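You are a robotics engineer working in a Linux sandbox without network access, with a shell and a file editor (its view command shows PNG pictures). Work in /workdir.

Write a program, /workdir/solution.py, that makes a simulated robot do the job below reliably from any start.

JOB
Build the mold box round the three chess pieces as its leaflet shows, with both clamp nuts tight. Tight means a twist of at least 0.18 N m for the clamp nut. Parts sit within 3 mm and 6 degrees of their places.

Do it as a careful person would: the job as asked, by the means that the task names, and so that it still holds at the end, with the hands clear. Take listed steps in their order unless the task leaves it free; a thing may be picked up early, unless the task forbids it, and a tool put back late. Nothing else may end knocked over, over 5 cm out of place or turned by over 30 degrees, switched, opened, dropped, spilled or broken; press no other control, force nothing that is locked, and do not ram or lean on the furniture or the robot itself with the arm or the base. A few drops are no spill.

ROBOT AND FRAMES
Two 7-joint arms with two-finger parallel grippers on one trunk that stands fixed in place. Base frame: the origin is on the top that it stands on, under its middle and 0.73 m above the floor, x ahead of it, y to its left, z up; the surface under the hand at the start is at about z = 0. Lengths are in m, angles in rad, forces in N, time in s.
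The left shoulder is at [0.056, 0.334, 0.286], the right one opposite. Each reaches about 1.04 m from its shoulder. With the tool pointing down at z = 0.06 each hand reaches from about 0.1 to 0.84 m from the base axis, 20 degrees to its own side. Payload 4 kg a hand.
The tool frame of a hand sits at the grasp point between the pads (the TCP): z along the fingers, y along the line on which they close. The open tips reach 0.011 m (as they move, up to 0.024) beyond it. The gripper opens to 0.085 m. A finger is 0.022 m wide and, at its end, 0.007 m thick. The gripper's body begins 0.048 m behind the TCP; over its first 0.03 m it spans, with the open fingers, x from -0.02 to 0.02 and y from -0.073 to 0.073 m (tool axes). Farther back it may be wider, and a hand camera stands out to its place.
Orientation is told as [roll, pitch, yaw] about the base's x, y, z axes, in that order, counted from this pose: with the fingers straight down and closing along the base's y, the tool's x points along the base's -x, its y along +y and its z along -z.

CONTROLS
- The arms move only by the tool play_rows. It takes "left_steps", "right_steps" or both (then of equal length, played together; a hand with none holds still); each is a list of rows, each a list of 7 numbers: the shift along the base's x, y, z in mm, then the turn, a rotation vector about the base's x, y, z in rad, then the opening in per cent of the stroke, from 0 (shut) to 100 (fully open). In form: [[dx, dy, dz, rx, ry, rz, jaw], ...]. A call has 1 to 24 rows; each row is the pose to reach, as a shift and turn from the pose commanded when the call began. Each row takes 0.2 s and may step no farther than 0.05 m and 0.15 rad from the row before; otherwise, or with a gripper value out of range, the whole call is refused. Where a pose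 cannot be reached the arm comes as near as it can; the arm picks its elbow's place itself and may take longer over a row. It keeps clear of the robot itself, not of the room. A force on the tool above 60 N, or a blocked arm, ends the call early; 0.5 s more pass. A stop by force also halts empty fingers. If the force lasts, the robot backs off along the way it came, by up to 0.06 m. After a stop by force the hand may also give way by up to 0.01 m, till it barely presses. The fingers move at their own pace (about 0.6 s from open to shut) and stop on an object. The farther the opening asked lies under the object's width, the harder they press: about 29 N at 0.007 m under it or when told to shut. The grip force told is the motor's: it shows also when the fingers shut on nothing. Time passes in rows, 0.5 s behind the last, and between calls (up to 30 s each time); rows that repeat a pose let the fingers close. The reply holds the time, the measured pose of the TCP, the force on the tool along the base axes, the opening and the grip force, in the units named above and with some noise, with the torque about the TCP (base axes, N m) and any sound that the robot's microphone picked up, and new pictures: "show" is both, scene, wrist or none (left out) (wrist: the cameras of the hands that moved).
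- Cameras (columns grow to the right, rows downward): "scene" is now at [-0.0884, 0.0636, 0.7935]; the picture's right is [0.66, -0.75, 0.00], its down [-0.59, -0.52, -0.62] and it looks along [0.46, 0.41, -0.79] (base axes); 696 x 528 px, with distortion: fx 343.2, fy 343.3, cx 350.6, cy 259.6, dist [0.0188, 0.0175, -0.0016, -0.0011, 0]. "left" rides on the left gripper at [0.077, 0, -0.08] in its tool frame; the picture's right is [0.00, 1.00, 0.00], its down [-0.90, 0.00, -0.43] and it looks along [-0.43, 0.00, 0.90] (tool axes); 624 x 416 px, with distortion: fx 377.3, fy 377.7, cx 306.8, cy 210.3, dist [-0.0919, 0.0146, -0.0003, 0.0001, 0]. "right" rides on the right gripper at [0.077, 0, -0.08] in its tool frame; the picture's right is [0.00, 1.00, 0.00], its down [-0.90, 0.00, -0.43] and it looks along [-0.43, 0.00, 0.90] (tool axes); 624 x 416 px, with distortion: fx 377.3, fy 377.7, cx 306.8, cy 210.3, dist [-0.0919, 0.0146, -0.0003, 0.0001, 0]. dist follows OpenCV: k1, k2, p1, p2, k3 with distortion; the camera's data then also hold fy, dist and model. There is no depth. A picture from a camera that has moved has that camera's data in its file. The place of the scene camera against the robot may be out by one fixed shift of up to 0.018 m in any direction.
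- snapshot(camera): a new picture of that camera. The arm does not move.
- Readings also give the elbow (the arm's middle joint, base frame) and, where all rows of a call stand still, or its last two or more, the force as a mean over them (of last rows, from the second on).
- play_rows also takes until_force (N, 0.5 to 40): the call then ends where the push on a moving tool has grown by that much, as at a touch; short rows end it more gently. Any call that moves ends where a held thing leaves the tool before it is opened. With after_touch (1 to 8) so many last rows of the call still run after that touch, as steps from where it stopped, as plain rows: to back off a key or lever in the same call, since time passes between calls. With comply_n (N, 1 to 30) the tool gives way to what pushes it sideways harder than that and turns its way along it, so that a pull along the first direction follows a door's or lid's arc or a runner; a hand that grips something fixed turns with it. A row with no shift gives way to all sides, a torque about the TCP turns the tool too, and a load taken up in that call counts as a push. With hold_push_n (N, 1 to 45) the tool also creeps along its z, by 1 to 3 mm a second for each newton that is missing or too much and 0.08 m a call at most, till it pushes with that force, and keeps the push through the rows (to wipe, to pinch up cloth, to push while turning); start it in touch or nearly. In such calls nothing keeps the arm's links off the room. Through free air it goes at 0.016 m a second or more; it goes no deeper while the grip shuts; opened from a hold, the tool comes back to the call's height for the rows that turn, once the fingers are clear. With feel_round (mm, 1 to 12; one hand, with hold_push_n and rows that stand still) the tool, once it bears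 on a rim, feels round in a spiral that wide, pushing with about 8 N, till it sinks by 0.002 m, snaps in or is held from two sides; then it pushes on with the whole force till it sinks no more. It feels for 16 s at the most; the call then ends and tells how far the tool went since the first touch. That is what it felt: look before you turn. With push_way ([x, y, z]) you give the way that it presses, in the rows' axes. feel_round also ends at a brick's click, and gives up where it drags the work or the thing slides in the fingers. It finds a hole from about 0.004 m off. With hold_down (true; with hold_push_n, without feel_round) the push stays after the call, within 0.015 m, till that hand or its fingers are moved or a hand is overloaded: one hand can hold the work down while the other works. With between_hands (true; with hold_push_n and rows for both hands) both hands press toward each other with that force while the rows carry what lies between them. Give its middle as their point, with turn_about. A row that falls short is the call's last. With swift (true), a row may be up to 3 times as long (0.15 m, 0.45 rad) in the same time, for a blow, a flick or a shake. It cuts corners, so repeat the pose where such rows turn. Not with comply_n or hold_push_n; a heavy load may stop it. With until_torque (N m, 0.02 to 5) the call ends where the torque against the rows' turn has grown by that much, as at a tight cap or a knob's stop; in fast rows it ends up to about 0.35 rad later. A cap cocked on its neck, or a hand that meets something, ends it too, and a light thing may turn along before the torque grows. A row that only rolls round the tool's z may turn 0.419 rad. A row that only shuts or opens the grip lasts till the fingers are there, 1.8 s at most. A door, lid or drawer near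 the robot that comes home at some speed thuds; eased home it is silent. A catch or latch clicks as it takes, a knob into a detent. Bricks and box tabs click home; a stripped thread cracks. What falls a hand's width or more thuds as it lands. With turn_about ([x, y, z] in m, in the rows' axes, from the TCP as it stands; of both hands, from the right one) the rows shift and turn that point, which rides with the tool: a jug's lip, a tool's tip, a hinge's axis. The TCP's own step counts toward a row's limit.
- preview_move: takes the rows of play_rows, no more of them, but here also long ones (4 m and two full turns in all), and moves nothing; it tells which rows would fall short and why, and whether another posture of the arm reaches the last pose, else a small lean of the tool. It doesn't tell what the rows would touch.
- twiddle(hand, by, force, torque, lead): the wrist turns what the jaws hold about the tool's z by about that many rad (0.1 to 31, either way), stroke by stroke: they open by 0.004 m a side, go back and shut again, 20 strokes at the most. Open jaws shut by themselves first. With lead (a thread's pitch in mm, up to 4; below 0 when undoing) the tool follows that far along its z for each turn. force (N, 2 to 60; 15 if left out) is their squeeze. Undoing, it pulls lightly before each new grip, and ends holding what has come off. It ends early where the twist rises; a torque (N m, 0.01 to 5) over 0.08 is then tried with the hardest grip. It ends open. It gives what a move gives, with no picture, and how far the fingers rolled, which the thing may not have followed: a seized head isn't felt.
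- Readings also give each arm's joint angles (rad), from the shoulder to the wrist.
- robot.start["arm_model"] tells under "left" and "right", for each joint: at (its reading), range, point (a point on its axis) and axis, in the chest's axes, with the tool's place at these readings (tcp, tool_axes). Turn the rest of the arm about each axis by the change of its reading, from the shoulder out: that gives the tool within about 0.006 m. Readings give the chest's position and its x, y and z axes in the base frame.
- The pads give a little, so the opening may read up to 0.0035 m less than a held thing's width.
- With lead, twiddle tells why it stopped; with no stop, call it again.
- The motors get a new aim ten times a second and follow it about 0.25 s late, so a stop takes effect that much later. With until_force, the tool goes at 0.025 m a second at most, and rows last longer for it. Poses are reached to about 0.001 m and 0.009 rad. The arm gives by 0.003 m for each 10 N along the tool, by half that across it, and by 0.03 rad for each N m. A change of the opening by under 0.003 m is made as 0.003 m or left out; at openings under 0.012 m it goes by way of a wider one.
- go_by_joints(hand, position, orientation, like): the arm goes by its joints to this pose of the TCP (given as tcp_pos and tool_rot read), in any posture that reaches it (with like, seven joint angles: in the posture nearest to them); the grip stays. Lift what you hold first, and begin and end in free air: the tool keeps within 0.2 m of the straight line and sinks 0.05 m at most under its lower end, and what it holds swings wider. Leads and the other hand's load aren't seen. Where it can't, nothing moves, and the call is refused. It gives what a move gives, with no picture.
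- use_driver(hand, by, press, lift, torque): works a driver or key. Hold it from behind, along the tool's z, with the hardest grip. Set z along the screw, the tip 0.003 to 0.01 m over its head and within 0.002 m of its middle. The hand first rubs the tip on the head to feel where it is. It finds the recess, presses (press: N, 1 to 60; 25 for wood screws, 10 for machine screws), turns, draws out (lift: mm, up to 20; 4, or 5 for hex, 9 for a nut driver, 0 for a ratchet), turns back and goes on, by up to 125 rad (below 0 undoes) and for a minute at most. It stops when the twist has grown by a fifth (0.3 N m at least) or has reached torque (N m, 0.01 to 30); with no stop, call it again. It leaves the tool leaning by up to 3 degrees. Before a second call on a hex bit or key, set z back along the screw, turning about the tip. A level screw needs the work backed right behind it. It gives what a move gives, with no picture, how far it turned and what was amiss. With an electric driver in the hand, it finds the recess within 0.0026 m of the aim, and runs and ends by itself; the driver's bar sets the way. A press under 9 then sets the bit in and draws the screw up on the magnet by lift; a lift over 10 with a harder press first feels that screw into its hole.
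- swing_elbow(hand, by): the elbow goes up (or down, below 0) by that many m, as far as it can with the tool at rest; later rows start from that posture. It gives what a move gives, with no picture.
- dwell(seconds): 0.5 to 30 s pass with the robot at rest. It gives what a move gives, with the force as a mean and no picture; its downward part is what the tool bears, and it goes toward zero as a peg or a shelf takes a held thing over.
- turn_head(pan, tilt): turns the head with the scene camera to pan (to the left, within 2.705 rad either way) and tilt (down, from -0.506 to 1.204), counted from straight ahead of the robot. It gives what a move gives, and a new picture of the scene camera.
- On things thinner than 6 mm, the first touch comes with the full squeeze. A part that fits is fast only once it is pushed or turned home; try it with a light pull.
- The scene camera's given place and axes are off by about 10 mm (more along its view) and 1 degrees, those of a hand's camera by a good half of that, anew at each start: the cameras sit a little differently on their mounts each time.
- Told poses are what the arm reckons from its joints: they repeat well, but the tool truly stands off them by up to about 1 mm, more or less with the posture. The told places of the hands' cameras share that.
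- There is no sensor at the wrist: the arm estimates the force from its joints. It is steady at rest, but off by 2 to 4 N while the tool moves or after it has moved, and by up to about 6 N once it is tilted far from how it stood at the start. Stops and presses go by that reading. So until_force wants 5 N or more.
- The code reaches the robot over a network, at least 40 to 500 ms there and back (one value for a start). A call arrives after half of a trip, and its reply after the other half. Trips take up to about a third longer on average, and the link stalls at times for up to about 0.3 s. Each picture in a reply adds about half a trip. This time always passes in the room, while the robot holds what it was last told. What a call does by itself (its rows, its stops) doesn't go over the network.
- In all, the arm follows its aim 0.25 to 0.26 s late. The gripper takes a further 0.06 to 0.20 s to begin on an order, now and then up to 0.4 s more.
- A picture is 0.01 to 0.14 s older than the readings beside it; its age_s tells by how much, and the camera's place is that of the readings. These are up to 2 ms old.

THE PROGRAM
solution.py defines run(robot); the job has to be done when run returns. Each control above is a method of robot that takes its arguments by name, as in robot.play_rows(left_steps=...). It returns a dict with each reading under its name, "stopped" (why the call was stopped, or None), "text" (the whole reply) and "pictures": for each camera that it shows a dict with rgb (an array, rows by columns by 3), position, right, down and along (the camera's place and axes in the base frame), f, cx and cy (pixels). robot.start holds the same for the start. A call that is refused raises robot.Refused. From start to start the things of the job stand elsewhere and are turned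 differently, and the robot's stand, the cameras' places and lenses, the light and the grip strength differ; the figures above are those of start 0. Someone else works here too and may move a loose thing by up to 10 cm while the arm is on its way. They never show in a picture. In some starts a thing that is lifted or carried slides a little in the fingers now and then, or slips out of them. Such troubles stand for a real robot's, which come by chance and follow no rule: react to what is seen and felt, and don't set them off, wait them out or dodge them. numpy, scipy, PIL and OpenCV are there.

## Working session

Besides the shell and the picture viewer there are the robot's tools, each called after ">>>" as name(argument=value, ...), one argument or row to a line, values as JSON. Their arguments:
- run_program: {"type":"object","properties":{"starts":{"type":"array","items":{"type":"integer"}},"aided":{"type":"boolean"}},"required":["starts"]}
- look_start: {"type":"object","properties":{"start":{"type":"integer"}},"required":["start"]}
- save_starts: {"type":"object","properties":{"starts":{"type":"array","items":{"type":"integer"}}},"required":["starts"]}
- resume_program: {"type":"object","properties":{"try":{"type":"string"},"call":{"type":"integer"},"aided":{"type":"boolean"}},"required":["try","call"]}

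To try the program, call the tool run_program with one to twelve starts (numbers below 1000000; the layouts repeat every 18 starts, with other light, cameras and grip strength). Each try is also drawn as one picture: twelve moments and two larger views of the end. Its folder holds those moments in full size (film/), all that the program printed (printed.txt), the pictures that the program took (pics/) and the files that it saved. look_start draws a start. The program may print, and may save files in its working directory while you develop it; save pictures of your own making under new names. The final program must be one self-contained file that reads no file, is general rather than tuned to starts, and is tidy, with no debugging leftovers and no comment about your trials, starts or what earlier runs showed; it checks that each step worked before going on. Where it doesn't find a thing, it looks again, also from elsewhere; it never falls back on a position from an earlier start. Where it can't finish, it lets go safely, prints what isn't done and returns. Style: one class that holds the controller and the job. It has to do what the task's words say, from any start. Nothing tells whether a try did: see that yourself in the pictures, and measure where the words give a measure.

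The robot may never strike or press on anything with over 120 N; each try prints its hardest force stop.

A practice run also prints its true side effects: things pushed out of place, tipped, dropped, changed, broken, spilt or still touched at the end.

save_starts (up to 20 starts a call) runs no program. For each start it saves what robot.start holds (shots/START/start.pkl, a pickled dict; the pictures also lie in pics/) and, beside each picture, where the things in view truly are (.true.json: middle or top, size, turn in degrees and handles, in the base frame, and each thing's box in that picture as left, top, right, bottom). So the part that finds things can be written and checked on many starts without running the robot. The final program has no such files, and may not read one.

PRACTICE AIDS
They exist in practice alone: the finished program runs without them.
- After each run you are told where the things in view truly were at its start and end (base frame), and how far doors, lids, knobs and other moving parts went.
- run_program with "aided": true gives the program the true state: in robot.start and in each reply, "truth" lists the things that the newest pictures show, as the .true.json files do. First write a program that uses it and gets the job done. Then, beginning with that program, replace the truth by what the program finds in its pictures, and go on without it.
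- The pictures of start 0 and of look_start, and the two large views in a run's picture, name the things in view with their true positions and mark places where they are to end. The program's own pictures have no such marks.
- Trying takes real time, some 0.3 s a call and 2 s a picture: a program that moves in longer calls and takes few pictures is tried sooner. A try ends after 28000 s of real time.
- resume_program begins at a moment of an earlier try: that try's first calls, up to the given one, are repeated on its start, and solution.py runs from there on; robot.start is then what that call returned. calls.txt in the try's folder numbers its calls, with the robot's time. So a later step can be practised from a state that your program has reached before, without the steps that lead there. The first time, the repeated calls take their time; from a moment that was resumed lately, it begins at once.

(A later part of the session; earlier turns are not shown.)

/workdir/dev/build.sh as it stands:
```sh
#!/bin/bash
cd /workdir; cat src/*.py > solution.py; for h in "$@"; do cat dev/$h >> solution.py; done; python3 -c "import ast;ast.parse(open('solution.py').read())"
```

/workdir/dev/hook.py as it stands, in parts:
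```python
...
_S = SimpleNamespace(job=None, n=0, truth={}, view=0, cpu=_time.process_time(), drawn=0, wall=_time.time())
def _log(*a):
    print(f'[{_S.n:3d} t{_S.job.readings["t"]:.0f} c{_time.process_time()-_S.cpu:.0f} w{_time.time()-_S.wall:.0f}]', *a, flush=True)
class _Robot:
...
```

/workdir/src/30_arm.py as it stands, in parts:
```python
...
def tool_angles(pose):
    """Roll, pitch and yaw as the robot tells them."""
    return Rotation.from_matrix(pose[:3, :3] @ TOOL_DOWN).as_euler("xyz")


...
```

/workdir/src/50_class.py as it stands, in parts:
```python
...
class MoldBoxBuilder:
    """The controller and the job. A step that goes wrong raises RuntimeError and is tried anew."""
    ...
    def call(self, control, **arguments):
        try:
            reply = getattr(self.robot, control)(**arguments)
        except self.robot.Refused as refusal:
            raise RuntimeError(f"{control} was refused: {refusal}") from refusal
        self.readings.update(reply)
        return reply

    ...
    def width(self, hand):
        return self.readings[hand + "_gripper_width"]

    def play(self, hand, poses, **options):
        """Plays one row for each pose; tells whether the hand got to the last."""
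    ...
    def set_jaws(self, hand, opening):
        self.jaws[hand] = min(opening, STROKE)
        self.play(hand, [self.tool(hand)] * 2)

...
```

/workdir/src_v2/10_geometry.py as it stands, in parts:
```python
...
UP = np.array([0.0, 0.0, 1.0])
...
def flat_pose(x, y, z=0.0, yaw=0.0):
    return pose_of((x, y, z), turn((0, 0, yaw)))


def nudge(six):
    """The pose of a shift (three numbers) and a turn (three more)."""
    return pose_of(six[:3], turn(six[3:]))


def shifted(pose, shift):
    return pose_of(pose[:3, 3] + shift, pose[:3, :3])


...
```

>>> resume_program(
  try="017_start16",
  call=429,
  aided=true,
)

```text
start 16: the program ran to its end; ended at 1415 s after 25 calls; force stops 0; side effects: none; picture: runs/019_start16/film.png
truly, at the start (base frame, m): mold base middle [0.361, 0.462, 0.049], turned -88.0 degrees; resin rook middle [0.314, 0.272, 0.025], turned 145.0 degrees; resin bishop middle [0.545, 0.209, 0.028], turned -83.0 degrees; resin pawn middle [0.453, 0.414, 0.022], turned -161.0 degrees; corner post middle [0.47, 0.2, 0.035], turned -69.0 degrees; corner post middle [0.165, 0.316, 0.035], turned -5.0 degrees; corner post middle [0.192, 0.194, 0.035], turned 87.0 degrees; corner post middle [0.451, 0.352, 0.035], turned 77.0 degrees; long wall middle [0.375, 0.775, 0.035], turned 0.0 degrees; long wall middle [0.375, 0.695, 0.035], turned 0.0 degrees; short wall middle [0.375, 0.735, 0.035], turned 0.0 degrees; short wall middle [0.375, 0.655, 0.035], turned 0.0 degrees; top frame middle [0.23, 0.48, 0.016], turned -90.0 degrees; clamp nut middle [0.501, 0.757, 0.007], turned -139.0 degrees; clamp nut middle [0.174, 0.719, 0.007], turned 12.0 degrees; small thumb nut middle [0.321, -0.152, 0.084], turned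 -90.0 degrees
truly, at the end (base frame, m): mold base middle [0.36, 0.461, 0.049], turned -89.0 degrees; resin rook middle [0.359, 0.5, 0.036], turned -47.0 degrees; resin bishop middle [0.359, 0.458, 0.039], turned -37.0 degrees; resin pawn middle [0.361, 0.422, 0.033], turned -145.0 degrees; corner post middle [0.326, 0.392, 0.043], turned 1.0 degrees; corner post middle [0.322, 0.528, 0.043], turned -88.0 degrees; corner post middle [0.394, 0.53, 0.043], turned -178.0 degrees; long wall middle [0.324, 0.46, 0.047], turned -89.0 degrees; long wall middle [0.396, 0.462, 0.047], turned -89.0 degrees; short wall middle [0.358, 0.528, 0.047], turned 1.0 degrees; top frame middle [0.36, 0.461, 0.082], turned -89.0 degrees; clamp nut middle [0.362, 0.359, 0.093], turned -36.0 degrees; clamp nut middle [0.357, 0.563, 0.093], turned -55.0 degrees; leaflet middle [0.591, 0.494, 0.133], turned -90.0 degrees; white insert carton middle [0.005, -0.665, 0.01], turned 4.0 degrees; brown flat box left front ear middle [0.171, -0.638, 0.002], turned to -0.0 degrees (shut 90.0, open 0.0)
truly, parts that move: brown flat box left front ear turns from 90 (shut) to 0 (open) degrees: -0 at the start, -0 to -0 on the way, -0 at the end
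                                                                                                                                                                                                                                                                                                                                                                                                                                                                                                                                                                                                                                                                                                                                                                                                                                                                                                                                                                                                                                                                                                                                                                                                                                                                                                                                                                                                                                                                                                                                                                                                                                                                                                                                                                                                                                                                                                                                                                                                                                                                                                                                                                                                                                                                                                                                                                                                                                                                                                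                                                                                                end
```

```bash
cd /workdir; cut -c1-420 runs/019_start16/printed.txt | grep -v "^ *$" | grep -v "   tw \|   stopped" | head -60
```

```text
[  1 t1232 c0 w1] start yaw -164.1 [0.3586, 0.5622, 0.114] w 0.0389 [('base', [0.359, 0.461, 0.049], -89.0), (' nut', [0.362, 0.359, 0.093], -37.0), (' nut', [0.357, 0.563, 0.094], -52.0)]
['t: 1261.9', 'fingers rolled: 5.515', 'strokes: 4', 'stopped: the twist at the wrist rose to the torque asked for'] 30.40000000000009
[  3 t1262 c0 w79] T 0.08 yaw 97.4 [0.3576, 0.5624, 0.1146] w 0.0389 [('base', [0.36, 0.46, 0.049], -89.0), (' nut', [0.362, 0.358, 0.093], -36.0), (' nut', [0.357, 0.562, 0.093], -30.0)]
['t: 1273.7', 'fingers rolled: 0.035', 'strokes: 2', 'stopped: the twist at the wrist rose to the torque asked for'] 11.799999999999955
[  5 t1274 c0 w114] T 0.12 yaw 91.7 [0.3575, 0.5625, 0.1146] w 0.0384 [('base', [0.359, 0.46, 0.049], -89.0), (' nut', [0.362, 0.358, 0.093], -36.0), (' nut', [0.357, 0.562, 0.093], -34.0)]
['t: 1285.4', 'fingers rolled: 0.035', 'strokes: 2', 'stopped: the twist at the wrist rose to the torque asked for'] 11.700000000000045
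[  7 t1285 c0 w206] T 0.15 yaw 83.9 [0.3575, 0.5627, 0.1145] w 0.0384 [('base', [0.359, 0.46, 0.049], -89.0), (' nut', [0.362, 0.358, 0.093], -36.0), (' nut', [0.357, 0.562, 0.093], -39.0)]
['t: 1297.4', 'fingers rolled: 0.035', 'strokes: 2', 'stopped: the twist at the wrist rose to the torque asked for'] 12.0
[  9 t1297 c0 w251] T 0.18 yaw 72.2 [0.3575, 0.5627, 0.1145] w 0.0384 [('base', [0.359, 0.46, 0.049], -89.0), (' nut', [0.362, 0.358, 0.093], -36.0), (' nut', [0.357, 0.562, 0.093], -50.0)]
['t: 1309.1', 'fingers rolled: 0.035', 'strokes: 2', 'stopped: the twist at the wrist rose to the torque asked for'] 11.699999999999818
[ 11 t1309 c0 w284] T 0.2 yaw 68.5 [0.3575, 0.5627, 0.1145] w 0.0384 [('base', [0.359, 0.46, 0.049], -89.0), (' nut', [0.362, 0.358, 0.093], -36.0), (' nut', [0.357, 0.562, 0.093], -52.0)]
['t: 1320.7', 'fingers rolled: 0.017', 'strokes: 2', 'stopped: the twist at the wrist rose to the torque asked for'] 11.600000000000136
[ 13 t1321 c0 w318] T 0.18 yaw 66.9 [0.3575, 0.5625, 0.1145] w 0.0384 [('base', [0.359, 0.46, 0.049], -89.0), (' nut', [0.362, 0.359, 0.093], -36.0), (' nut', [0.357, 0.562, 0.093], -53.0)]
['t: 1333.3', 'fingers rolled: 0.297', 'strokes: 2', 'stopped: the twist at the wrist rose to the torque asked for'] 12.599999999999909
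[ 15 t1333 c0 w356] T 0.22 yaw 47.7 [0.3576, 0.5627, 0.1143] w 0.0384 [('base', [0.359, 0.46, 0.049], -89.0), (' nut', [0.362, 0.359, 0.093], -36.0), (' nut', [0.357, 0.562, 0.093], -54.0)]
['t: 1345.2', 'fingers rolled: 0.035', 'strokes: 2', 'stopped: the twist at the wrist rose to the torque asked for'] 11.900000000000091
[ 17 t1345 c0 w391] T 0.24 yaw 42.7 [0.3579, 0.5629, 0.1142] w 0.0389 [('base', [0.359, 0.46, 0.049], -89.0), (' nut', [0.362, 0.359, 0.093], -36.0), (' nut', [0.357, 0.562, 0.093], -54.0)]
['t: 1359.4', 'fingers rolled: 0.541', 'strokes: 2', 'stopped: the twist at the wrist rose to the torque asked for'] 14.200000000000045
[ 19 t1359 c0 w431] T 0.18 yaw 43.0 [0.3575, 0.5632, 0.1143] w 0.0389 [('base', [0.359, 0.461, 0.049], -89.0), (' nut', [0.362, 0.359, 0.093], -36.0), (' nut', [0.357, 0.563, 0.093], -54.0)]
['t: 1379.8', 'fingers rolled: 0.873', 'strokes: 3', 'stopped: the twist at the wrist rose to the torque asked for'] 20.399999999999864
[ 21 t1380 c0 w485] T 0.26 yaw 45.8 [0.3574, 0.5631, 0.1144] w 0.0384 [('base', [0.36, 0.461, 0.049], -88.0), (' nut', [0.362, 0.359, 0.093], -36.0), (' nut', [0.357, 0.563, 0.093], -55.0)]
['t: 1402.3', 'fingers rolled: 0.995', 'strokes: 3', 'stopped: the twist at the wrist rose to the torque asked for'] 22.5
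[ 23 t1402 c0 w542] T 0.28 yaw 109.3 [0.3572, 0.5629, 0.1143] w 0.0384 [('base', [0.36, 0.461, 0.049], -89.0), (' nut', [0.362, 0.359, 0.093], -36.0), (' nut', [0.357, 0.563, 0.093], -55.0)]
['t: 1415.1', 'fingers rolled: 0.297', 'strokes: 2', 'stopped: the twist at the wrist rose to the torque asked for'] 12.799999999999955
[ 25 t1415 c0 w578] T 0.32 yaw 89.2 [0.3573, 0.5634, 0.1142] w 0.0384 [('base', [0.36, 0.461, 0.049], -89.0), (' nut', [0.362, 0.359, 0.093], -36.0), (' nut', [0.357, 0.563, 0.093], -55.0)]
```

```bash
cd /workdir; cat > dev/nutC.py <<'EOF'

def run(robot):
    global _AID
    _AID = True
    J = _S.job = MoldBoxBuilder.__new__(MoldBoxBuilder)
    J.robot, J.readings, J.jaws, J.load = _Robot(robot), dict(robot.start), {"left": 0.038}, None
    h = "left"
    def rep(tag):
        r = J.call("snapshot", camera=h)
        _log(tag, "yaw", round(np.degrees(tool_angles(J.tool(h))[2]), 1), J.readings[h + "_tcp_pos"], "w", J.width(h),
             [(t["name"][-4:], t["centre"], t["yaw"]) for t in _S.truth if t["name"] in ("clamp nut", "mold base")])
    def roll(angle, step, **o):
        tool, n = J.tool(h), int(np.ceil(abs(angle) / step))
        return J.play(h, [tool @ flat_pose(0, 0, 0, angle * (k + 1) / n) for k in range(n)], **o)
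    def M():
        J.call("dwell", seconds=0.5); return J.readings[h + "_moment"][2]
    J.call("twiddle", hand=h, by=12.5, force=20, torque=0.08, lead=1.0); rep("contact")
    J.jaws[h] = J.width(h)
    roll(-0.8, 0.3)
    for k, a in enumerate([0.07] * 8 + [0.15] * 2 + [0.3]):
        J.set_jaws(h, 0); m0 = J.readings[h + "_moment"][2]
        roll(a, 0.1); m1 = J.readings[h + "_moment"][2]; m2 = M(); g = J.readings[h + "_grip_force"]
        J.set_jaws(h, 0.034); m3 = M()
        rep(f"a {a} shut {m0} rolled {m1} dwelt {m2} open {m3} => {m2 - m3:.2f} grip {g}")
    for T in (0.12, 0.15, 0.18, 0.21, 0.25, 0.3):
        r = J.call("twiddle", hand=h, by=-0.25, force=60, torque=T, lead=-1.0)
        rep(f"undo {T} {r['fingers rolled']} {r['strokes']} {r['stopped']}")
        if not r["stopped"]: break
    print(" " * 2500 + "end")
EOF
dev/build.sh hook.py nutC.py; python3 -c "import solution"
```

```text
(no output)
```

>>> resume_program(
  try="017_start16",
  call=429,
  aided=true,
)

```text
start 16: the program ran to its end; ended at 1355 s after 75 calls; force stops 0; side effects: none; picture: runs/020_start16/film.png
truly, at the start (base frame, m): mold base middle [0.361, 0.462, 0.049], turned -88.0 degrees; resin rook middle [0.314, 0.272, 0.025], turned 145.0 degrees; resin bishop middle [0.545, 0.209, 0.028], turned -83.0 degrees; resin pawn middle [0.453, 0.414, 0.022], turned -161.0 degrees; corner post middle [0.47, 0.2, 0.035], turned -69.0 degrees; corner post middle [0.165, 0.316, 0.035], turned -5.0 degrees; corner post middle [0.192, 0.194, 0.035], turned 87.0 degrees; corner post middle [0.451, 0.352, 0.035], turned 77.0 degrees; long wall middle [0.375, 0.775, 0.035], turned 0.0 degrees; long wall middle [0.375, 0.695, 0.035], turned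 0.0 degrees; short wall middle [0.375, 0.735, 0.035], turned 0.0 degrees; short wall middle [0.375, 0.655, 0.035], turned 0.0 degrees; top frame middle [0.23, 0.48, 0.016], turned -90.0 degrees; clamp nut middle [0.501, 0.757, 0.007], turned -139.0 degrees; clamp nut middle [0.174, 0.719, 0.007], turned 12.0 degrees; small thumb nut middle [0.321, -0.152, 0.084], turned -90.0 degrees
truly, at the end (base frame, m): mold base middle [0.359, 0.461, 0.049], turned -89.0 degrees; resin rook middle [0.359, 0.5, 0.036], turned -47.0 degrees; resin bishop middle [0.359, 0.458, 0.039], turned -37.0 degrees; resin pawn middle [0.361, 0.422, 0.033], turned -145.0 degrees; corner post middle [0.325, 0.392, 0.043], turned 1.0 degrees; corner post middle [0.322, 0.528, 0.043], turned -89.0 degrees; corner post middle [0.394, 0.53, 0.043], turned -179.0 degrees; long wall middle [0.324, 0.46, 0.047], turned -89.0 degrees; long wall middle [0.396, 0.461, 0.047], turned -89.0 degrees; short wall middle [0.358, 0.528, 0.047], turned 1.0 degrees; top frame middle [0.359, 0.461, 0.082], turned -89.0 degrees; clamp nut middle [0.362, 0.359, 0.093], turned -37.0 degrees; clamp nut middle [0.357, 0.563, 0.093], turned -54.0 degrees; leaflet middle [0.591, 0.494, 0.133], turned -90.0 degrees; white insert carton middle [0.005, -0.665, 0.01], turned 4.0 degrees; brown flat box left front ear middle [0.171, -0.638, 0.002], turned to -0.0 degrees (shut 90.0, open 0.0)
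truly, parts that move: brown flat box left front ear turns from 90 (shut) to 0 (open) degrees: -0 at the start, -0 to -0 on the way, -0 at the end
                                                                                                                                                                                                                                                                                                                                                                                                                                                                                                                                                                                                                                                                                                                                                                                                                                                                                                                                                                                                                                                                                                                                                                                                                                                                                                                                                                                                                                                                                                                                                                                                                                                                                                                                                                                                                                                                                                                                                                                                                                                                                                                                                                                                                                                                                                                                            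                                                                                                                                                                                                                                                    end
```

```bash
cd /workdir; cut -c1-420 runs/020_start16/printed.txt | grep -v "^ *$" | grep -v "   tw \|   stopped" | sed 's/(. nut., .0.362, 0.35[89], 0.093., -3[67].0), //' | head -60
```

```text
[  2 t1262 c0 w78] contact yaw 96.3 [0.3574, 0.563, 0.114] w 0.0389 [('base', [0.36, 0.461, 0.049], -89.0), (' nut', [0.357, 0.563, 0.093], -31.0)]
[  9 t1269 c0 w94] a 0.07 shut -0.11 rolled 0.08 dwelt -0.05 open -0.03 => -0.02 grip 39.7 yaw 138.2 [0.3572, 0.5631, 0.1143] w 0.0348 [('base', [0.359, 0.461, 0.049], -89.0), (' nut', [0.357, 0.563, 0.093], -34.0)]
[ 15 t1274 c0 w109] a 0.07 shut -0.07 rolled 0.07 dwelt -0.13 open -0.05 => -0.08 grip 39.8 yaw 134.3 [0.3573, 0.5629, 0.1143] w 0.0343 [('base', [0.359, 0.461, 0.049], -89.0), (' nut', [0.357, 0.563, 0.093], -36.0)]
[ 21 t1280 c0 w123] a 0.07 shut -0.13 rolled 0.01 dwelt -0.12 open -0.1 => -0.02 grip 40.1 yaw 130.4 [0.3572, 0.5631, 0.1143] w 0.0343 [('base', [0.359, 0.461, 0.049], -89.0), (' nut', [0.357, 0.563, 0.093], -38.0)]
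[ 27 t1285 c0 w138] a 0.07 shut -0.08 rolled 0.02 dwelt -0.15 open -0.19 => 0.04 grip 40.0 yaw 126.0 [0.3573, 0.563, 0.1143] w 0.0343 [('base', [0.359, 0.461, 0.049], -89.0), (' nut', [0.357, 0.563, 0.093], -41.0)]
[ 33 t1291 c0 w153] a 0.07 shut -0.12 rolled 0.21 dwelt 0.18 open 0.02 => 0.16 grip 39.5 yaw 122.1 [0.3572, 0.5631, 0.1143] w 0.0343 [('base', [0.359, 0.461, 0.049], -89.0), (' nut', [0.357, 0.563, 0.093], -44.0)]
[ 39 t1297 c0 w171] a 0.07 shut 0.08 rolled 0.04 dwelt -0.11 open -0.1 => -0.01 grip 40.5 yaw 118.3 [0.3571, 0.5632, 0.1143] w 0.0343 [('base', [0.359, 0.461, 0.049], -89.0), (' nut', [0.357, 0.563, 0.093], -47.0)]
[ 45 t1303 c0 w217] a 0.07 shut -0.07 rolled 0.22 dwelt 0.16 open -0.09 => 0.25 grip 39.8 yaw 114.2 [0.3572, 0.5631, 0.1143] w 0.0343 [('base', [0.359, 0.461, 0.049], -89.0), (' nut', [0.357, 0.563, 0.093], -50.0)]
[ 51 t1308 c0 w230] a 0.07 shut -0.11 rolled 0.24 dwelt 0.13 open -0.07 => 0.20 grip 39.5 yaw 110.5 [0.3573, 0.563, 0.1143] w 0.0343 [('base', [0.359, 0.461, 0.049], -89.0), (' nut', [0.357, 0.563, 0.093], -51.0)]
[ 57 t1314 c0 w244] a 0.15 shut -0.01 rolled 0.15 dwelt 0.13 open -0.05 => 0.18 grip 39.5 yaw 101.5 [0.3573, 0.5629, 0.1144] w 0.0343 [('base', [0.359, 0.461, 0.049], -89.0), (' nut', [0.357, 0.563, 0.093], -51.0)]
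[ 63 t1320 c0 w259] a 0.15 shut -0.1 rolled 0.3 dwelt 0.11 open -0.03 => 0.14 grip 39.9 yaw 93.0 [0.3573, 0.563, 0.1144] w 0.0343 [('base', [0.359, 0.461, 0.049], -89.0), (' nut', [0.357, 0.563, 0.093], -51.0)]
[ 69 t1326 c0 w275] a 0.3 shut -0.13 rolled 0.09 dwelt -0.01 open -0.05 => 0.04 grip 39.9 yaw 76.0 [0.3574, 0.563, 0.1144] w 0.0348 [('base', [0.359, 0.461, 0.049], -89.0), (' nut', [0.357, 0.563, 0.093], -54.0)]
[ 71 t1338 c0 w304] undo 0.12 -0.017 2 the twist at the wrist rose to the torque asked for yaw 76.8 [0.3574, 0.5631, 0.1143] w 0.0389 [('base', [0.359, 0.461, 0.049], -89.0), (' nut', [0.357, 0.563, 0.093], -54.0)]
[ 73 t1350 c0 w333] undo 0.15 0.0 2 the twist at the wrist rose to the torque asked for yaw 76.5 [0.3574, 0.5633, 0.1142] w 0.0389 [('base', [0.359, 0.461, 0.049], -89.0), (' nut', [0.357, 0.563, 0.093], -54.0)]
[ 75 t1355 c0 w346] undo 0.18 -0.244 1 None yaw 90.5 [0.3573, 0.563, 0.114] w 0.0384 [('base', [0.359, 0.461, 0.049], -89.0), (' nut', [0.357, 0.563, 0.093], -54.0)]
```

```bash
cd /workdir; grep -n "twiddle\|TIGHT\|SNUG" src_v1/50_class.py | head -20; for d in runs/01[2346]_*; do echo $d; grep -E "   tw |stopped twiddle" $d/printed.txt | tail -9 | cut -c1-130 | sed 's/the twist at the wrist rose to the torque asked for/ROSE/' | awk '{printf "%s; ", substr($0, index($0,"]")+1)}' | tr -s ' ' | sed 's/stopped twiddle//g; s/\[[^]]*\]//g' ; echo; done
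```

```text
13:SNUG, TIGHT = 0.12, 0.3  # N m
668:    def twiddle(self, hand, turns, torque):
670:        reply = self.call("twiddle", hand=hand, by=2 * np.pi * turns, force=20, torque=torque, lead=PITCH)
684:        self.twiddle(hand, 4.75, SNUG)
706:            turns, stopped = self.twiddle(hand, 2, torque)
716:        self.screw_down(hand, SNUG)
717:        self.twiddle(hand, -0.4, SNUG)
720:            turns = self.screw_down(self.take_nut(seat), TIGHT)
runs/012_start0

runs/012_start6
  ROSE   ;  ROSE  ;  ROSE   0;  ROSE   ;  ROSE   ;  ROSE   0;  ROSE   0;  ROSE   0;  ROSE   ; 
runs/013_start1

runs/013_start15

runs/013_start2

runs/013_start3

runs/013_start4

runs/013_start5

runs/014_start10

runs/014_start11

runs/014_start12

runs/014_start13

runs/014_start14

runs/014_start7

runs/014_start8

runs/014_start9

runs/016_start5
```

```bash
cd /workdir; ls runs/017_start16 | head -20; head -5 runs/017_start16/calls.txt; python3 - <<'EOF'
import pickle,glob
for d in sorted(glob.glob('/workdir/runs/017*')):
    fs=sorted(glob.glob(d+'/state_*.pkl'))
    g=[]
    for f in fs:
        try:
            s=pickle.load(open(f,'rb')); g.append(max(s['readings']['left_grip_force'],s['readings']['right_grip_force']))
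        except Exception as e: pass
    print(d,max(g))
EOF
grep -h -o "grip_force: [0-9.]*" -r runs/*/printed.txt | sort | uniq -c | sort -k1 -n | tail
```

```text
calls.txt
d084_measure.jpg
d105_measure.jpg
d129_measure.jpg
d137_grip.jpg
d139_grip.jpg
d147_measure.jpg
d155_grip.jpg
d157_grip.jpg
d164_measure.jpg
d172_grip.jpg
d174_grip.jpg
d181_measure.jpg
d190_grip.jpg
d192_grip.jpg
d199_measure.jpg
d207_grip.jpg
d209_grip.jpg
d217_measure.jpg
d227_grip.jpg
1 1.6 s play_rows
2 7.7 s go_by_joints
3 9.9 s play_rows
4 18.4 s go_by_joints
5 19.6 s turn_head
/workdir/runs/017_start16 0.2
/workdir/runs/017_start17 0.2
/workdir/runs/017_start19 0.1
/workdir/runs/017_start20 0.2
/workdir/runs/017_start21 0.2
/workdir/runs/017_start23 0.2
/workdir/runs/017_start24 0.2
/workdir/runs/017_start27 0.2
/workdir/runs/017_start31 0.2
/workdir/runs/017_start33 0.2
      1 grip_force: 33.7
      1 grip_force: 39.7
      2 grip_force: 0.1
      4 grip_force: 0.0
```

```bash
cd /workdir; grep -l "grip_force: 33.7" -r runs/*/printed.txt; for d in runs/012_start6 runs/011_start7 runs/010_start7 runs/009_start7 runs/017_start17 runs/017_start23; do echo $d;  grep -E "twiddle|p nut" $d/printed.txt | tail -22 | cut -c1-250 | sed 's/the twist at the wrist rose to the torque asked for/ROSE/'; done
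```

```text
runs/009_start7/printed.txt
runs/012_start6
[409 t1623 c120]       [(' base', array([-0.7,  1.1, 49. ]), -89.0, 0), ('frame', array([-0.7,  0.1, 82. ]), -89.0, 0), ('p nut', array([-102.7,    0.6,   93. ]), 171.0, 0), ('p nut', array([101.3,   0.6,  93. ]), 23.0, 0)]
[415 t1636 c125]    stopped twiddle ROSE [0.3538, 0.1896, 0.1151] [0.3, 1.0, 1.3] 0.0389
[415 t1662 c125] twiddle right 2 0.3 (0.2361859355483727, True) 1.0]] | head pan, tilt: [-0.75, 0.998] | fingers rolled: 1.484 | strokes: 3 | stopped: ROSE [353.8 189.6 115.1] [-179.9   -0.1   43.6]
[416 t1662 c125]       [(' base', array([-0.4,  1.3, 49. ]), -89.0, 0), ('frame', array([-0.4,  0.3, 82. ]), -89.0, 0), ('p nut', array([-102.4,    0.1,   93. ]), 171.0, 0), ('p nut', array([101.6,   1.6,  93. ]), 23.0, 0)]
[424 t1678 c130]    stopped twiddle ROSE [0.3579, -0.0142, 0.1145] [0.1, 0.8, 0.6] 0.0389
[424 t1689 c130] twiddle right 2 0.12 (0.0, True) , 1.0]] | head pan, tilt: [-0.75, 0.998] | fingers rolled: 0.0 | strokes: 2 | stopped: ROSE [357.9 -14.2 114.5] [-179.8    0.2    1.4]
[425 t1689 c130]       [(' base', array([-0.5,  1.6, 49. ]), -89.0, 0), ('frame', array([-0.6,  0.6, 82. ]), -89.0, 0), ('p nut', array([-102.6,    0.5,   93. ]), 171.0, 0), ('p nut', array([101.5,   1.7,  93. ]), 23.0, 0)]
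[426 t1689 c130]    stopped twiddle ROSE [0.3583, -0.0146, 0.1147] [0.0, 1.6, 0.2] 0.0389
[426 t1702 c130] twiddle right -0.4 0.12 (0.002705634032562221, True) .0]] | head pan, tilt: [-0.75, 0.998] | fingers rolled: -0.017 | strokes: 2 | stopped: ROSE [358.3 -14.6 114.7] [-179.9    0.1   10.4
[427 t1702 c130]       [(' base', array([-0.5,  1.6, 49. ]), -89.0, 0), ('frame', array([-0.6,  0.6, 82. ]), -89.0, 0), ('p nut', array([-102.6,    0.5,   93. ]), 171.0, 0), ('p nut', array([101.5,   1.7,  93. ]), 23.0, 0)]
[433 t1714 c136]    stopped twiddle ROSE [0.3538, 0.1888, 0.1143] [1.6, 1.6, 0.7] 0.0389
[433 t1750 c136] twiddle right 2 0.3 (0.3693986229162891, True) 1.0]] | head pan, tilt: [-0.75, 0.998] | fingers rolled: 2.321 | strokes: 5 | stopped: ROSE [353.8 188.8 114.3] [-179.8    0.1   43.8]
[434 t1750 c136]       [(' base', array([-1.1,  2. , 49. ]), -89.0, 0), ('frame', array([-1.1,  1. , 82. ]), -89.0, 0), ('p nut', array([-103.1,    0.8,   93. ]), 171.0, 0), ('p nut', array([101. ,   2.2,  93. ]), 23.0, 0)]
[440 t1763 c141]    stopped twiddle ROSE [0.358, -0.0145, 0.1148] [0.6, 2.6, 1.7] 0.0389
[440 t1777 c141] twiddle right 2 0.3 (0.10551972726992662, True) 1.0]] | head pan, tilt: [-0.75, 0.998] | fingers rolled: 0.663 | strokes: 2 | stopped: ROSE [358.  -14.5 114.8] [180.   -0.1  74.9]
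[441 t1777 c141]       [(' base', array([-1.4,  0.3, 49. ]), -89.0, 0), ('frame', array([-1.4,  0.3, 82. ]), -89.0, 0), ('p nut', array([-103.4,    1. ,   93. ]), 171.0, 0), ('p nut', array([100.6,   0.6,  93. ]), 23.0, 0)]
[447 t1790 c146]    stopped twiddle ROSE [0.3542, 0.1885, 0.1138] [0.9, 1.9, 0.3] 0.0389
[447 t1878 c146] twiddle right 2 0.3 (1.2083043279536694, True) .0]] | head pan, tilt: [-0.75, 0.998] | fingers rolled: 7.592 | strokes: 10 | stopped: ROSE [354.2 188.5 113.8] [180.   -0.4  40.2]
[448 t1878 c146]       [(' base', array([-1.9,  1.5, 49. ]), -89.0, 0), ('frame', array([-2. ,  0.5, 82. ]), -89.0, 0), ('p nut', array([-103. ,    2.1,   93. ]), 171.0, 0), ('p nut', array([100.1,   0.9,  93. ]), 22.0, 0)]
[454 t1890 c151]    stopped twiddle ROSE [0.358, -0.0159, 0.1144] [0.1, 2.5, -0.9] 0.0395
[454 t1902 c151] twiddle right 2 0.3 (0.030557749073643906, True) 1.0]] | head pan, tilt: [-0.75, 0.998] | fingers rolled: 0.192 | strokes: 2 | stopped: ROSE [358.  -15.9 114.4] [-179.9    0.2   50.2]
[455 t1902 c151]       [(' base', array([-0.7,  0.8, 49. ]), -89.0, 0), ('frame', array([-0.7,  0.8, 82. ]), -89.0, 0), ('p nut', array([-102.7,   -0.3,   93. ]), 171.0, 0), ('p nut', array([101.3,   1.8,  93. ]), 23.0, 0)]
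runs/011_start7
[ 30 t739 c6] twiddled [(array([-1.7, -0.1, 49. ]), -101.0, 0, [0.0, 0.097]), (array([  79.1, -261.8,    7. ]), -118.0, 0, [0.0, 0.014]), (array([-103.7,    1.4,   98. ]), 9.0, 0, [0.091, 0.105])] [397.5 117.  117.9] [0.021, 0.002, -2.764] [0.3, -1.8
[ 32 t772 c6] twiddled [(array([-1.7, -0.1, 49. ]), -101.0, 0, [0.0, 0.097]), (array([  79.1, -261.8,    7. ]), -118.0, 0, [0.0, 0.014]), (array([-103.7,    1.4,   97. ]), 9.0, 0, [0.09, 0.104])] [397.8 116.6 117.7] [0.033, 0.007, -2.765] [-1.0, 0.0,
[ 34 t804 c6] twiddled [(array([-0.7,  0.1, 49. ]), -101.0, 0, [0.0, 0.097]), (array([  79.1, -261.8,    7. ]), -118.0, 0, [0.0, 0.014]), (array([-102.7,    1.6,   96. ]), 9.0, 0, [0.089, 0.103])] [397.6 117.1 117.5] [0.045, 0.01, -2.765] [-0.6, -2.0
[ 36 t838 c6] twiddled [(array([-0.9,  1.1, 49. ]), -101.0, 0, [0.0, 0.097]), (array([  79.1, -261.8,    7. ]), -118.0, 0, [0.0, 0.014]), (array([-102.7,    1.6,   95. ]), 8.0, 0, [0.088, 0.102])] [397.9 116.8 115.9] [0.043, 0.01, -2.768] [0.3, -1.2,
[ 38 t871 c6] twiddled [(array([-0.9,  1.1, 49. ]), -101.0, 0, [0.0, 0.097]), (array([  79.1, -261.8,    7. ]), -118.0, 0, [0.0, 0.014]), (array([-102.9,    2.6,   94. ]), 8.0, 0, [0.087, 0.101])] [398.2 116.9 114.5] [0.043, 0.01, -2.77] [0.3, -0.7, 
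[ 40 t905 c6] twiddled [(array([-0.9,  1.1, 49. ]), -101.0, 0, [0.0, 0.097]), (array([  79.1, -261.8,    7. ]), -118.0, 0, [0.0, 0.014]), (array([-102.9,    2.6,   93. ]), 9.0, 0, [0.086, 0.1])] [398.8 117.  114. ] [0.046, 0.009, -2.757] [-0.2, -1.1,
[ 42 t939 c6] twiddled [(array([-0.9,  1.1, 49. ]), -101.0, 0, [0.0, 0.097]), (array([  79.1, -261.8,    7. ]), -118.0, 0, [0.0, 0.014]), (array([-102.9,    2.6,   92. ]), 8.0, 0, [0.085, 0.099])] [398.3 117.  113.2] [0.045, 0.01, -2.765] [0.1, -1.8,
[ 44 t972 c6] twiddled [(array([-0.9,  1.1, 49. ]), -101.0, 0, [0.0, 0.097]), (array([  79.1, -261.8,    7. ]), -118.0, 0, [0.0, 0.014]), (array([-102.9,    2.6,   91. ]), 9.0, 0, [0.084, 0.098])] [399.1 116.8 112.5] [0.045, 0.01, -2.759] [0.0, -1.1,
[ 46 t1005 c6] twiddled [(array([-0.9,  1.1, 49. ]), -101.0, 0, [0.0, 0.097]), (array([  79.1, -261.8,    7. ]), -118.0, 0, [0.0, 0.014]), (array([-103. ,    3.6,   90. ]), 8.0, 0, [0.083, 0.097])] [399.1 117.1 110.9] [0.061, 0.012, -2.765] [0.2, -0.
[ 47 t1005 c6]    stopped twiddle ROSE [0.3984, 0.118, 0.1102] [1.1, -1.3, -2.9] 0.0384
[ 48 t1021 c7] twiddled [(array([-0.9,  1.1, 49. ]), -102.0, 0, [0.0, 0.097]), (array([  79.1, -261.8,    7. ]), -118.0, 0, [0.0, 0.014]), (array([-103. ,    3.6,   89. ]), -110.0, 0, [0.082, 0.096])] [398.4 118.  110.2] [0.009, 0.068, 2.182] [1.1, -
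runs/010_start7
runs/009_start7
[ 21 t693 c5]    stopped twiddle the grip shut on nothing [0.3962, 0.1153, 0.1213] [-0.1, -1.6, 0.2] 0.0
runs/017_start17
[290 t826 c80 w1120] twiddle right 5 0.12 False [396.1  -8.2 116.4] [ 178.8   -1.  -129.5]
[291 t826 c80 w1121]       [(' base', [0.8, -0.2, 49.0], -84.0, 0), ('frame', [1.7, -0.3, 82.0], -85.0, 0), ('p nut', [103.1, -0.7, 94.0], -117.0, 0), ('p nut', [-357.8, -152.8, 7.0], -3.0, 0)]
[293 t828 c80 w1123] filled [('clamp nut', array([103.6,   0.8,  94. ]), 0, [0.087, 0.101]), ('clamp nut', array([-357.9, -149.8,    7. ]), 0, [0.0, 0.014])]
Not done: a nut is not in place; the clamp nuts are not tight
runs/017_start23
[320 t932 c76 w1220] twiddle right 5 0.12 False [344.8 -46.8 114. ] [179.3  -2.2 -16.9]
[321 t932 c76 w1221]       [(' base', [2.4, -0.6, 49.0], -105.0, 0), ('frame', [1.5, -0.9, 82.0], -105.0, 0), ('p nut', [104.8, -0.3, 94.0], -30.0, 0), ('p nut', [-215.4, -251.1, 7.0], 1.0, 0)]
[323 t934 c76 w1224] filled [('clamp nut', array([103.5,   1.6,  94. ]), 0, [0.087, 0.101]), ('clamp nut', array([-215.7, -250.4,    7. ]), 0, [0.0, 0.014])]
Not done: a nut is not in place; the clamp nuts are not tight
```

```bash
cd /workdir; cat > dev/nutD.py <<'EOF'

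def run(robot):
    global _AID
    _AID = True
    J = _S.job = MoldBoxBuilder.__new__(MoldBoxBuilder)
    J.robot, J.readings, J.jaws, J.load = _Robot(robot), dict(robot.start), {"left": 0.038}, None
    h = "left"
    def rep(tag):
        r = J.call("snapshot", camera=h)
        _log(tag, "yaw", round(np.degrees(tool_angles(J.tool(h))[2]), 1), J.readings[h + "_tcp_pos"], "w", J.width(h),
             [(t["name"][-4:], t["centre"], t["yaw"]) for t in _S.truth if t["name"] in ("clamp nut", "mold base")])
    def roll(angle, step, **o):
        tool, n = J.tool(h), int(np.ceil(abs(angle) / step - 1e-6))
        return J.play(h, [tool @ flat_pose(0, 0, 0, angle * (k + 1) / n) for k in range(n)], **o)
    J.call("twiddle", hand=h, by=12.5, force=20, torque=0.05, lead=1.0); rep("contact 0.05")
    J.jaws[h] = J.width(h)
    for T in (0.08, 0.12, 0.16, 0.2):
        J.set_jaws(h, 0); roll(-0.8, 0.4); J.set_jaws(h, 0.036); rep("undone")
        r = J.call("twiddle", hand=h, by=1.6, force=20, torque=T, lead=1.0)
        rep(f"T {T} {r['fingers rolled']} {r['strokes']} {bool(r['stopped'])}")
    J.jaws[h] = 0.036
    for a, step in ((0.4, 0.05), (0.4, 0.1), (0.4, 0.2), (0.4, 0.4), (0.4, 0.4), (0.8, 0.4), (0.8, 0.4), (1.2, 0.4)):
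        roll(-a, 0.4)
        J.set_jaws(h, 0)
        roll(a, step); m1 = J.readings[h + "_moment"][2]
        J.set_jaws(h, 0.036); m3 = J.readings[h + "_moment"][2]
        rep(f"a {a} step {step} rolled {m1} open {m3}")
    for T in (0.15, 0.18, 0.22):
        r = J.call("twiddle", hand=h, by=0.4, force=20, torque=T, lead=1.0)
        rep(f"test {T} {r['fingers rolled']} {r['strokes']} {bool(r['stopped'])}")
    print(" " * 2500 + "end")
EOF
dev/build.sh hook.py nutD.py; python3 -c "import solution"
```

```text
(no output)
```

>>> resume_program(
  try="017_start16",
  call=429,
  aided=true,
)

```text
start 16: the program ran to its end; ended at 1421 s after 72 calls; force stops 0; side effects: none; picture: runs/021_start16/film.png
truly, at the start (base frame, m): mold base middle [0.361, 0.462, 0.049], turned -88.0 degrees; resin rook middle [0.314, 0.272, 0.025], turned 145.0 degrees; resin bishop middle [0.545, 0.209, 0.028], turned -83.0 degrees; resin pawn middle [0.453, 0.414, 0.022], turned -161.0 degrees; corner post middle [0.47, 0.2, 0.035], turned -69.0 degrees; corner post middle [0.165, 0.316, 0.035], turned -5.0 degrees; corner post middle [0.192, 0.194, 0.035], turned 87.0 degrees; corner post middle [0.451, 0.352, 0.035], turned 77.0 degrees; long wall middle [0.375, 0.775, 0.035], turned 0.0 degrees; long wall middle [0.375, 0.695, 0.035], turned 0.0 degrees; short wall middle [0.375, 0.735, 0.035], turned 0.0 degrees; short wall middle [0.375, 0.655, 0.035], turned 0.0 degrees; top frame middle [0.23, 0.48, 0.016], turned -90.0 degrees; clamp nut middle [0.501, 0.757, 0.007], turned -139.0 degrees; clamp nut middle [0.174, 0.719, 0.007], turned 12.0 degrees; small thumb nut middle [0.321, -0.152, 0.084], turned -90.0 degrees
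truly, at the end (base frame, m): mold base middle [0.36, 0.464, 0.049], turned -89.0 degrees; resin rook middle [0.36, 0.503, 0.036], turned -47.0 degrees; resin bishop middle [0.36, 0.461, 0.039], turned -38.0 degrees; resin pawn middle [0.361, 0.425, 0.033], turned -146.0 degrees; corner post middle [0.398, 0.396, 0.043], turned 90.0 degrees; corner post middle [0.326, 0.395, 0.043], turned 1.0 degrees; corner post middle [0.396, 0.532, 0.043], turned -178.0 degrees; long wall middle [0.325, 0.463, 0.047], turned -89.0 degrees; long wall middle [0.397, 0.464, 0.047], turned -89.0 degrees; short wall middle [0.361, 0.396, 0.047], turned 1.0 degrees; top frame middle [0.361, 0.464, 0.082], turned -89.0 degrees; clamp nut middle [0.362, 0.362, 0.093], turned -37.0 degrees; clamp nut middle [0.359, 0.566, 0.093], turned -56.0 degrees; leaflet middle [0.591, 0.494, 0.133], turned -90.0 degrees; white insert carton middle [0.005, -0.665, 0.01], turned 4.0 degrees; brown flat box left front ear middle [0.171, -0.638, 0.002], turned to -0.0 degrees (shut 90.0, open 0.0)
truly, parts that move: brown flat box left front ear turns from 90 (shut) to 0 (open) degrees: -0 at the start, -0 to -0 on the way, -0 at the end; brown flat box inner wall turns from 90 (shut) to 0 (open) degrees: -0 at the start, -0 to -0 on the way, -0 at the end
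                                                                                                                                                                                                                                                                                                                                                                                                                                                                                                                                                                                                                                                                                                                                                                                                                                                                                                                                                                                                                                                                                                                                                                                                                                                                                                                                                                                                                                                                                                                                                                                                                                                                                                                                                                                                                                                                                                                                                                                                                                                                                                                                                                                                                                                                                                                                                                                                                                                                                                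                                                                                                end
```

```bash
cd /workdir; cut -c1-420 runs/021_start16/printed.txt | grep -v "^ *$" | grep -v "   tw \|   stopped" | sed 's/(. nut., .0.36[0-9], 0.3[56][0-9], 0.093., -3[67].0), //' | head -60
```

```text
[  2 t1266 c0 w81] contact 0.05 yaw 103.3 [0.3572, 0.5637, 0.1137] w 0.0389 [('base', [0.36, 0.461, 0.049], -89.0), (' nut', [0.357, 0.563, 0.093], -25.0)]
[  6 t1270 c0 w93] undone yaw 149.3 [0.3572, 0.5637, 0.1137] w 0.0367 [('base', [0.36, 0.461, 0.049], -89.0), (' nut', [0.357, 0.563, 0.093], 22.0)]
[  8 t1284 c0 w127] T 0.08 0.716 2 True yaw 134.5 [0.3574, 0.5628, 0.1131] w 0.0384 [('base', [0.359, 0.461, 0.049], -89.0), (' nut', [0.357, 0.563, 0.093], -33.0)]
[ 12 t1288 c0 w137] undone yaw -179.7 [0.3574, 0.5628, 0.1132] w 0.0364 [('base', [0.359, 0.461, 0.049], -89.0), (' nut', [0.357, 0.563, 0.093], 13.0)]
[ 14 t1302 c0 w170] T 0.12 0.716 2 True yaw 168.5 [0.3569, 0.563, 0.1133] w 0.0384 [('base', [0.359, 0.461, 0.049], -89.0), (' nut', [0.357, 0.563, 0.093], -39.0)]
[ 18 t1305 c0 w182] undone yaw -145.6 [0.3566, 0.5633, 0.1135] w 0.0364 [('base', [0.359, 0.461, 0.049], -89.0), (' nut', [0.357, 0.563, 0.093], 6.0)]
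[ 20 t1319 c0 w219] T 0.16 0.716 2 True yaw -151.0 [0.3561, 0.5631, 0.113] w 0.0384 [('base', [0.359, 0.461, 0.049], -89.0), (' nut', [0.357, 0.563, 0.093], -41.0)]
[ 24 t1322 c0 w230] undone yaw -104.9 [0.3563, 0.563, 0.1132] w 0.0364 [('base', [0.359, 0.461, 0.049], -89.0), (' nut', [0.357, 0.563, 0.093], 4.0)]
[ 26 t1338 c0 w269] T 0.2 0.942 2 True yaw -128.9 [0.3568, 0.5636, 0.1127] w 0.0384 [('base', [0.359, 0.461, 0.049], -89.0), (' nut', [0.357, 0.563, 0.093], -50.0)]
[ 31 t1344 c0 w282] a 0.4 step 0.05 rolled 0.0 open -0.12 yaw -129.0 [0.3568, 0.5635, 0.1124] w 0.0364 [('base', [0.359, 0.461, 0.049], -89.0), (' nut', [0.357, 0.563, 0.093], -51.0)]
[ 36 t1349 c0 w293] a 0.4 step 0.1 rolled 0.08 open -0.14 yaw -128.7 [0.357, 0.5633, 0.1124] w 0.0364 [('base', [0.359, 0.461, 0.049], -89.0), (' nut', [0.357, 0.563, 0.093], -52.0)]
[ 41 t1353 c0 w304] a 0.4 step 0.2 rolled 0.12 open -0.04 yaw -129.2 [0.3571, 0.5638, 0.1133] w 0.0364 [('base', [0.359, 0.461, 0.049], -89.0), (' nut', [0.357, 0.563, 0.093], -53.0)]
[ 46 t1359 c0 w317] a 0.4 step 0.4 rolled 0.03 open -0.04 yaw -129.2 [0.3568, 0.5636, 0.1128] w 0.0364 [('base', [0.36, 0.461, 0.049], -89.0), (' nut', [0.357, 0.563, 0.093], -54.0)]
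[ 51 t1365 c0 w331] a 0.4 step 0.4 rolled -0.04 open 0.0 yaw -128.8 [0.3563, 0.5637, 0.1127] w 0.0364 [('base', [0.359, 0.461, 0.049], -89.0), (' nut', [0.357, 0.563, 0.093], -54.0)]
[ 56 t1372 c0 w346] a 0.8 step 0.4 rolled -0.02 open -0.06 yaw -128.7 [0.3566, 0.5641, 0.1129] w 0.036 [('base', [0.359, 0.463, 0.049], -88.0), (' nut', [0.356, 0.565, 0.093], -55.0)]
[ 61 t1379 c0 w364] a 0.8 step 0.4 rolled -0.12 open -0.1 yaw -129.0 [0.3567, 0.5638, 0.1124] w 0.036 [('base', [0.36, 0.463, 0.049], -89.0), (' nut', [0.358, 0.565, 0.093], -55.0)]
[ 66 t1385 c1 w381] a 1.2 step 0.4 rolled -0.04 open -0.09 yaw -128.8 [0.3569, 0.5637, 0.1128] w 0.036 [('base', [0.36, 0.464, 0.049], -89.0), (' nut', [0.359, 0.566, 0.093], -56.0)]
[ 68 t1396 c1 w417] test 0.15 0.017 2 True yaw -131.3 [0.3566, 0.5636, 0.1126] w 0.0384 [('base', [0.36, 0.464, 0.049], -89.0), (' nut', [0.359, 0.566, 0.093], -56.0)]
[ 70 t1408 c1 w457] test 0.18 0.017 2 True yaw -136.7 [0.3564, 0.5637, 0.1125] w 0.0384 [('base', [0.36, 0.464, 0.049], -89.0), (' nut', [0.359, 0.566, 0.093], -56.0)]
[ 72 t1420 c1 w501] test 0.22 0.401 2 False yaw -158.5 [0.3567, 0.5642, 0.1123] w 0.0384 [('base', [0.36, 0.464, 0.049], -89.0), (' nut', [0.359, 0.566, 0.093], -56.0)]
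```

```bash
cd /workdir; cat > dev/nutE.py <<'EOF'

def run(robot):
    global _AID
    _AID = True
    J = _S.job = MoldBoxBuilder.__new__(MoldBoxBuilder)
    J.robot, J.readings, J.jaws, J.load = _Robot(robot), dict(robot.start), {"left": 0.038}, None
    h = "left"
    def rep(tag):
        r = J.call("snapshot", camera=h)
        _log(tag, "yaw", round(np.degrees(tool_angles(J.tool(h))[2]), 1), J.readings[h + "_tcp_pos"], "w", J.width(h),
             [(t["name"][-4:], t["centre"], t["yaw"]) for t in _S.truth if t["name"] in ("clamp nut", "mold base")])
    def roll(angle, step, **o):
        tool, n = J.tool(h), int(np.ceil(abs(angle) / step - 1e-6))
        return J.play(h, [tool @ flat_pose(0, 0, 0, angle * (k + 1) / n) for k in range(n)], **o)
    home = J.tool(h)
    J.play(h, [shifted(home, UP * 0.005)] * 2)
    J.set_jaws(h, 0)
    for k in range(14):
        J.call("play_rows", left_steps=[[0, 0, -1.5, 0, 0, 0, 0]] * 2)
        _log("push", k, J.readings[h + "_tcp_pos"], J.readings[h + "_ft_force"], J.width(h), J.readings[h + "_grip_force"])
        if J.readings[h + "_ft_force"][2] > 38: break
    rep("pushed")
    J.set_jaws(h, 0.036); J.play(h, [home] * 3)
    J.call("twiddle", hand=h, by=12.5, force=20, torque=0.05, lead=1.0); rep("contact 0.05")
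    J.jaws[h] = 0.036
    home = J.tool(h)
    for name, off in (("high", nudge([0, 0, -0.006, 0, 0, 0])), ("normal", np.eye(4)), ("deep", nudge([0, 0, 0.0035, 0, 0, 0]))):
        for _ in range(2):
            J.play(h, [home @ off @ flat_pose(0, 0, 0, -0.1)] + [home @ off @ flat_pose(0, 0, 0, -0.2)] * 2)
            J.set_jaws(h, 0)
            roll(0.4, 0.2)
            J.set_jaws(h, 0.036)
            J.play(h, [J.tool(h) @ flat_pose(0, 0, 0, -0.2)])
            rep(name)
    print(" " * 2500 + "end")
EOF
dev/build.sh hook.py nutE.py; python3 -c "import solution"
```

```text
(no output)
```

>>> resume_program(
  try="017_start16",
  call=429,
  aided=true,
)

```text
start 16: the program ran to its end; ended at 1302 s after 57 calls; force stops 0; side effects: cm frame is still touched; picture: runs/022_start16/film.png
truly, at the start (base frame, m): mold base middle [0.361, 0.462, 0.049], turned -88.0 degrees; resin rook middle [0.314, 0.272, 0.025], turned 145.0 degrees; resin bishop middle [0.545, 0.209, 0.028], turned -83.0 degrees; resin pawn middle [0.453, 0.414, 0.022], turned -161.0 degrees; corner post middle [0.47, 0.2, 0.035], turned -69.0 degrees; corner post middle [0.165, 0.316, 0.035], turned -5.0 degrees; corner post middle [0.192, 0.194, 0.035], turned 87.0 degrees; corner post middle [0.451, 0.352, 0.035], turned 77.0 degrees; long wall middle [0.375, 0.775, 0.035], turned 0.0 degrees; long wall middle [0.375, 0.695, 0.035], turned 0.0 degrees; short wall middle [0.375, 0.735, 0.035], turned 0.0 degrees; short wall middle [0.375, 0.655, 0.035], turned 0.0 degrees; top frame middle [0.23, 0.48, 0.016], turned -90.0 degrees; clamp nut middle [0.501, 0.757, 0.007], turned -139.0 degrees; clamp nut middle [0.174, 0.719, 0.007], turned 12.0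 degrees; small thumb nut middle [0.321, -0.152, 0.084], turned -90.0 degrees
truly, at the end (base frame, m): mold base middle [0.359, 0.461, 0.049], turned -89.0 degrees; resin rook middle [0.359, 0.5, 0.036], turned -47.0 degrees; resin bishop middle [0.359, 0.459, 0.039], turned -37.0 degrees; resin pawn middle [0.361, 0.422, 0.033], turned -145.0 degrees; corner post middle [0.325, 0.393, 0.043], turned 1.0 degrees; corner post middle [0.322, 0.528, 0.043], turned -89.0 degrees; corner post middle [0.394, 0.529, 0.043], turned -178.0 degrees; long wall middle [0.324, 0.46, 0.047], turned -89.0 degrees; long wall middle [0.396, 0.462, 0.047], turned -89.0 degrees; short wall middle [0.359, 0.528, 0.047], turned 1.0 degrees; top frame middle [0.36, 0.461, 0.082], turned -89.0 degrees; clamp nut middle [0.361, 0.359, 0.093], turned -36.0 degrees; clamp nut middle [0.357, 0.563, 0.093], turned 107.0 degrees; leaflet middle [0.591, 0.494, 0.133], turned -90.0 degrees; white insert carton middle [0.005, -0.665, 0.01], turned 4.0 degrees; brown flat box left front ear middle [0.171, -0.638, 0.002], turned to -0.0 degrees (shut 90.0, open 0.0)
truly, parts that move: brown flat box left front ear turns from 90 (shut) to 0 (open) degrees: -0 at the start, -0 to -0 on the way, -0 at the end
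                                                                                                                                                                                                                                                                                                                                                                                                                                                                                                                                                                                                                                                                                                                                                                                                                                                                                                                                                                                                                                                                                                                                                                                                                                                                                                                                                                                                                                                                                                                                                                                                                                                                                                                                                                                                                                                                                                                                                                                                                                                                                                                                                                                                                                                                                                                                                                                                                                                                                                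                                                                                                end
```

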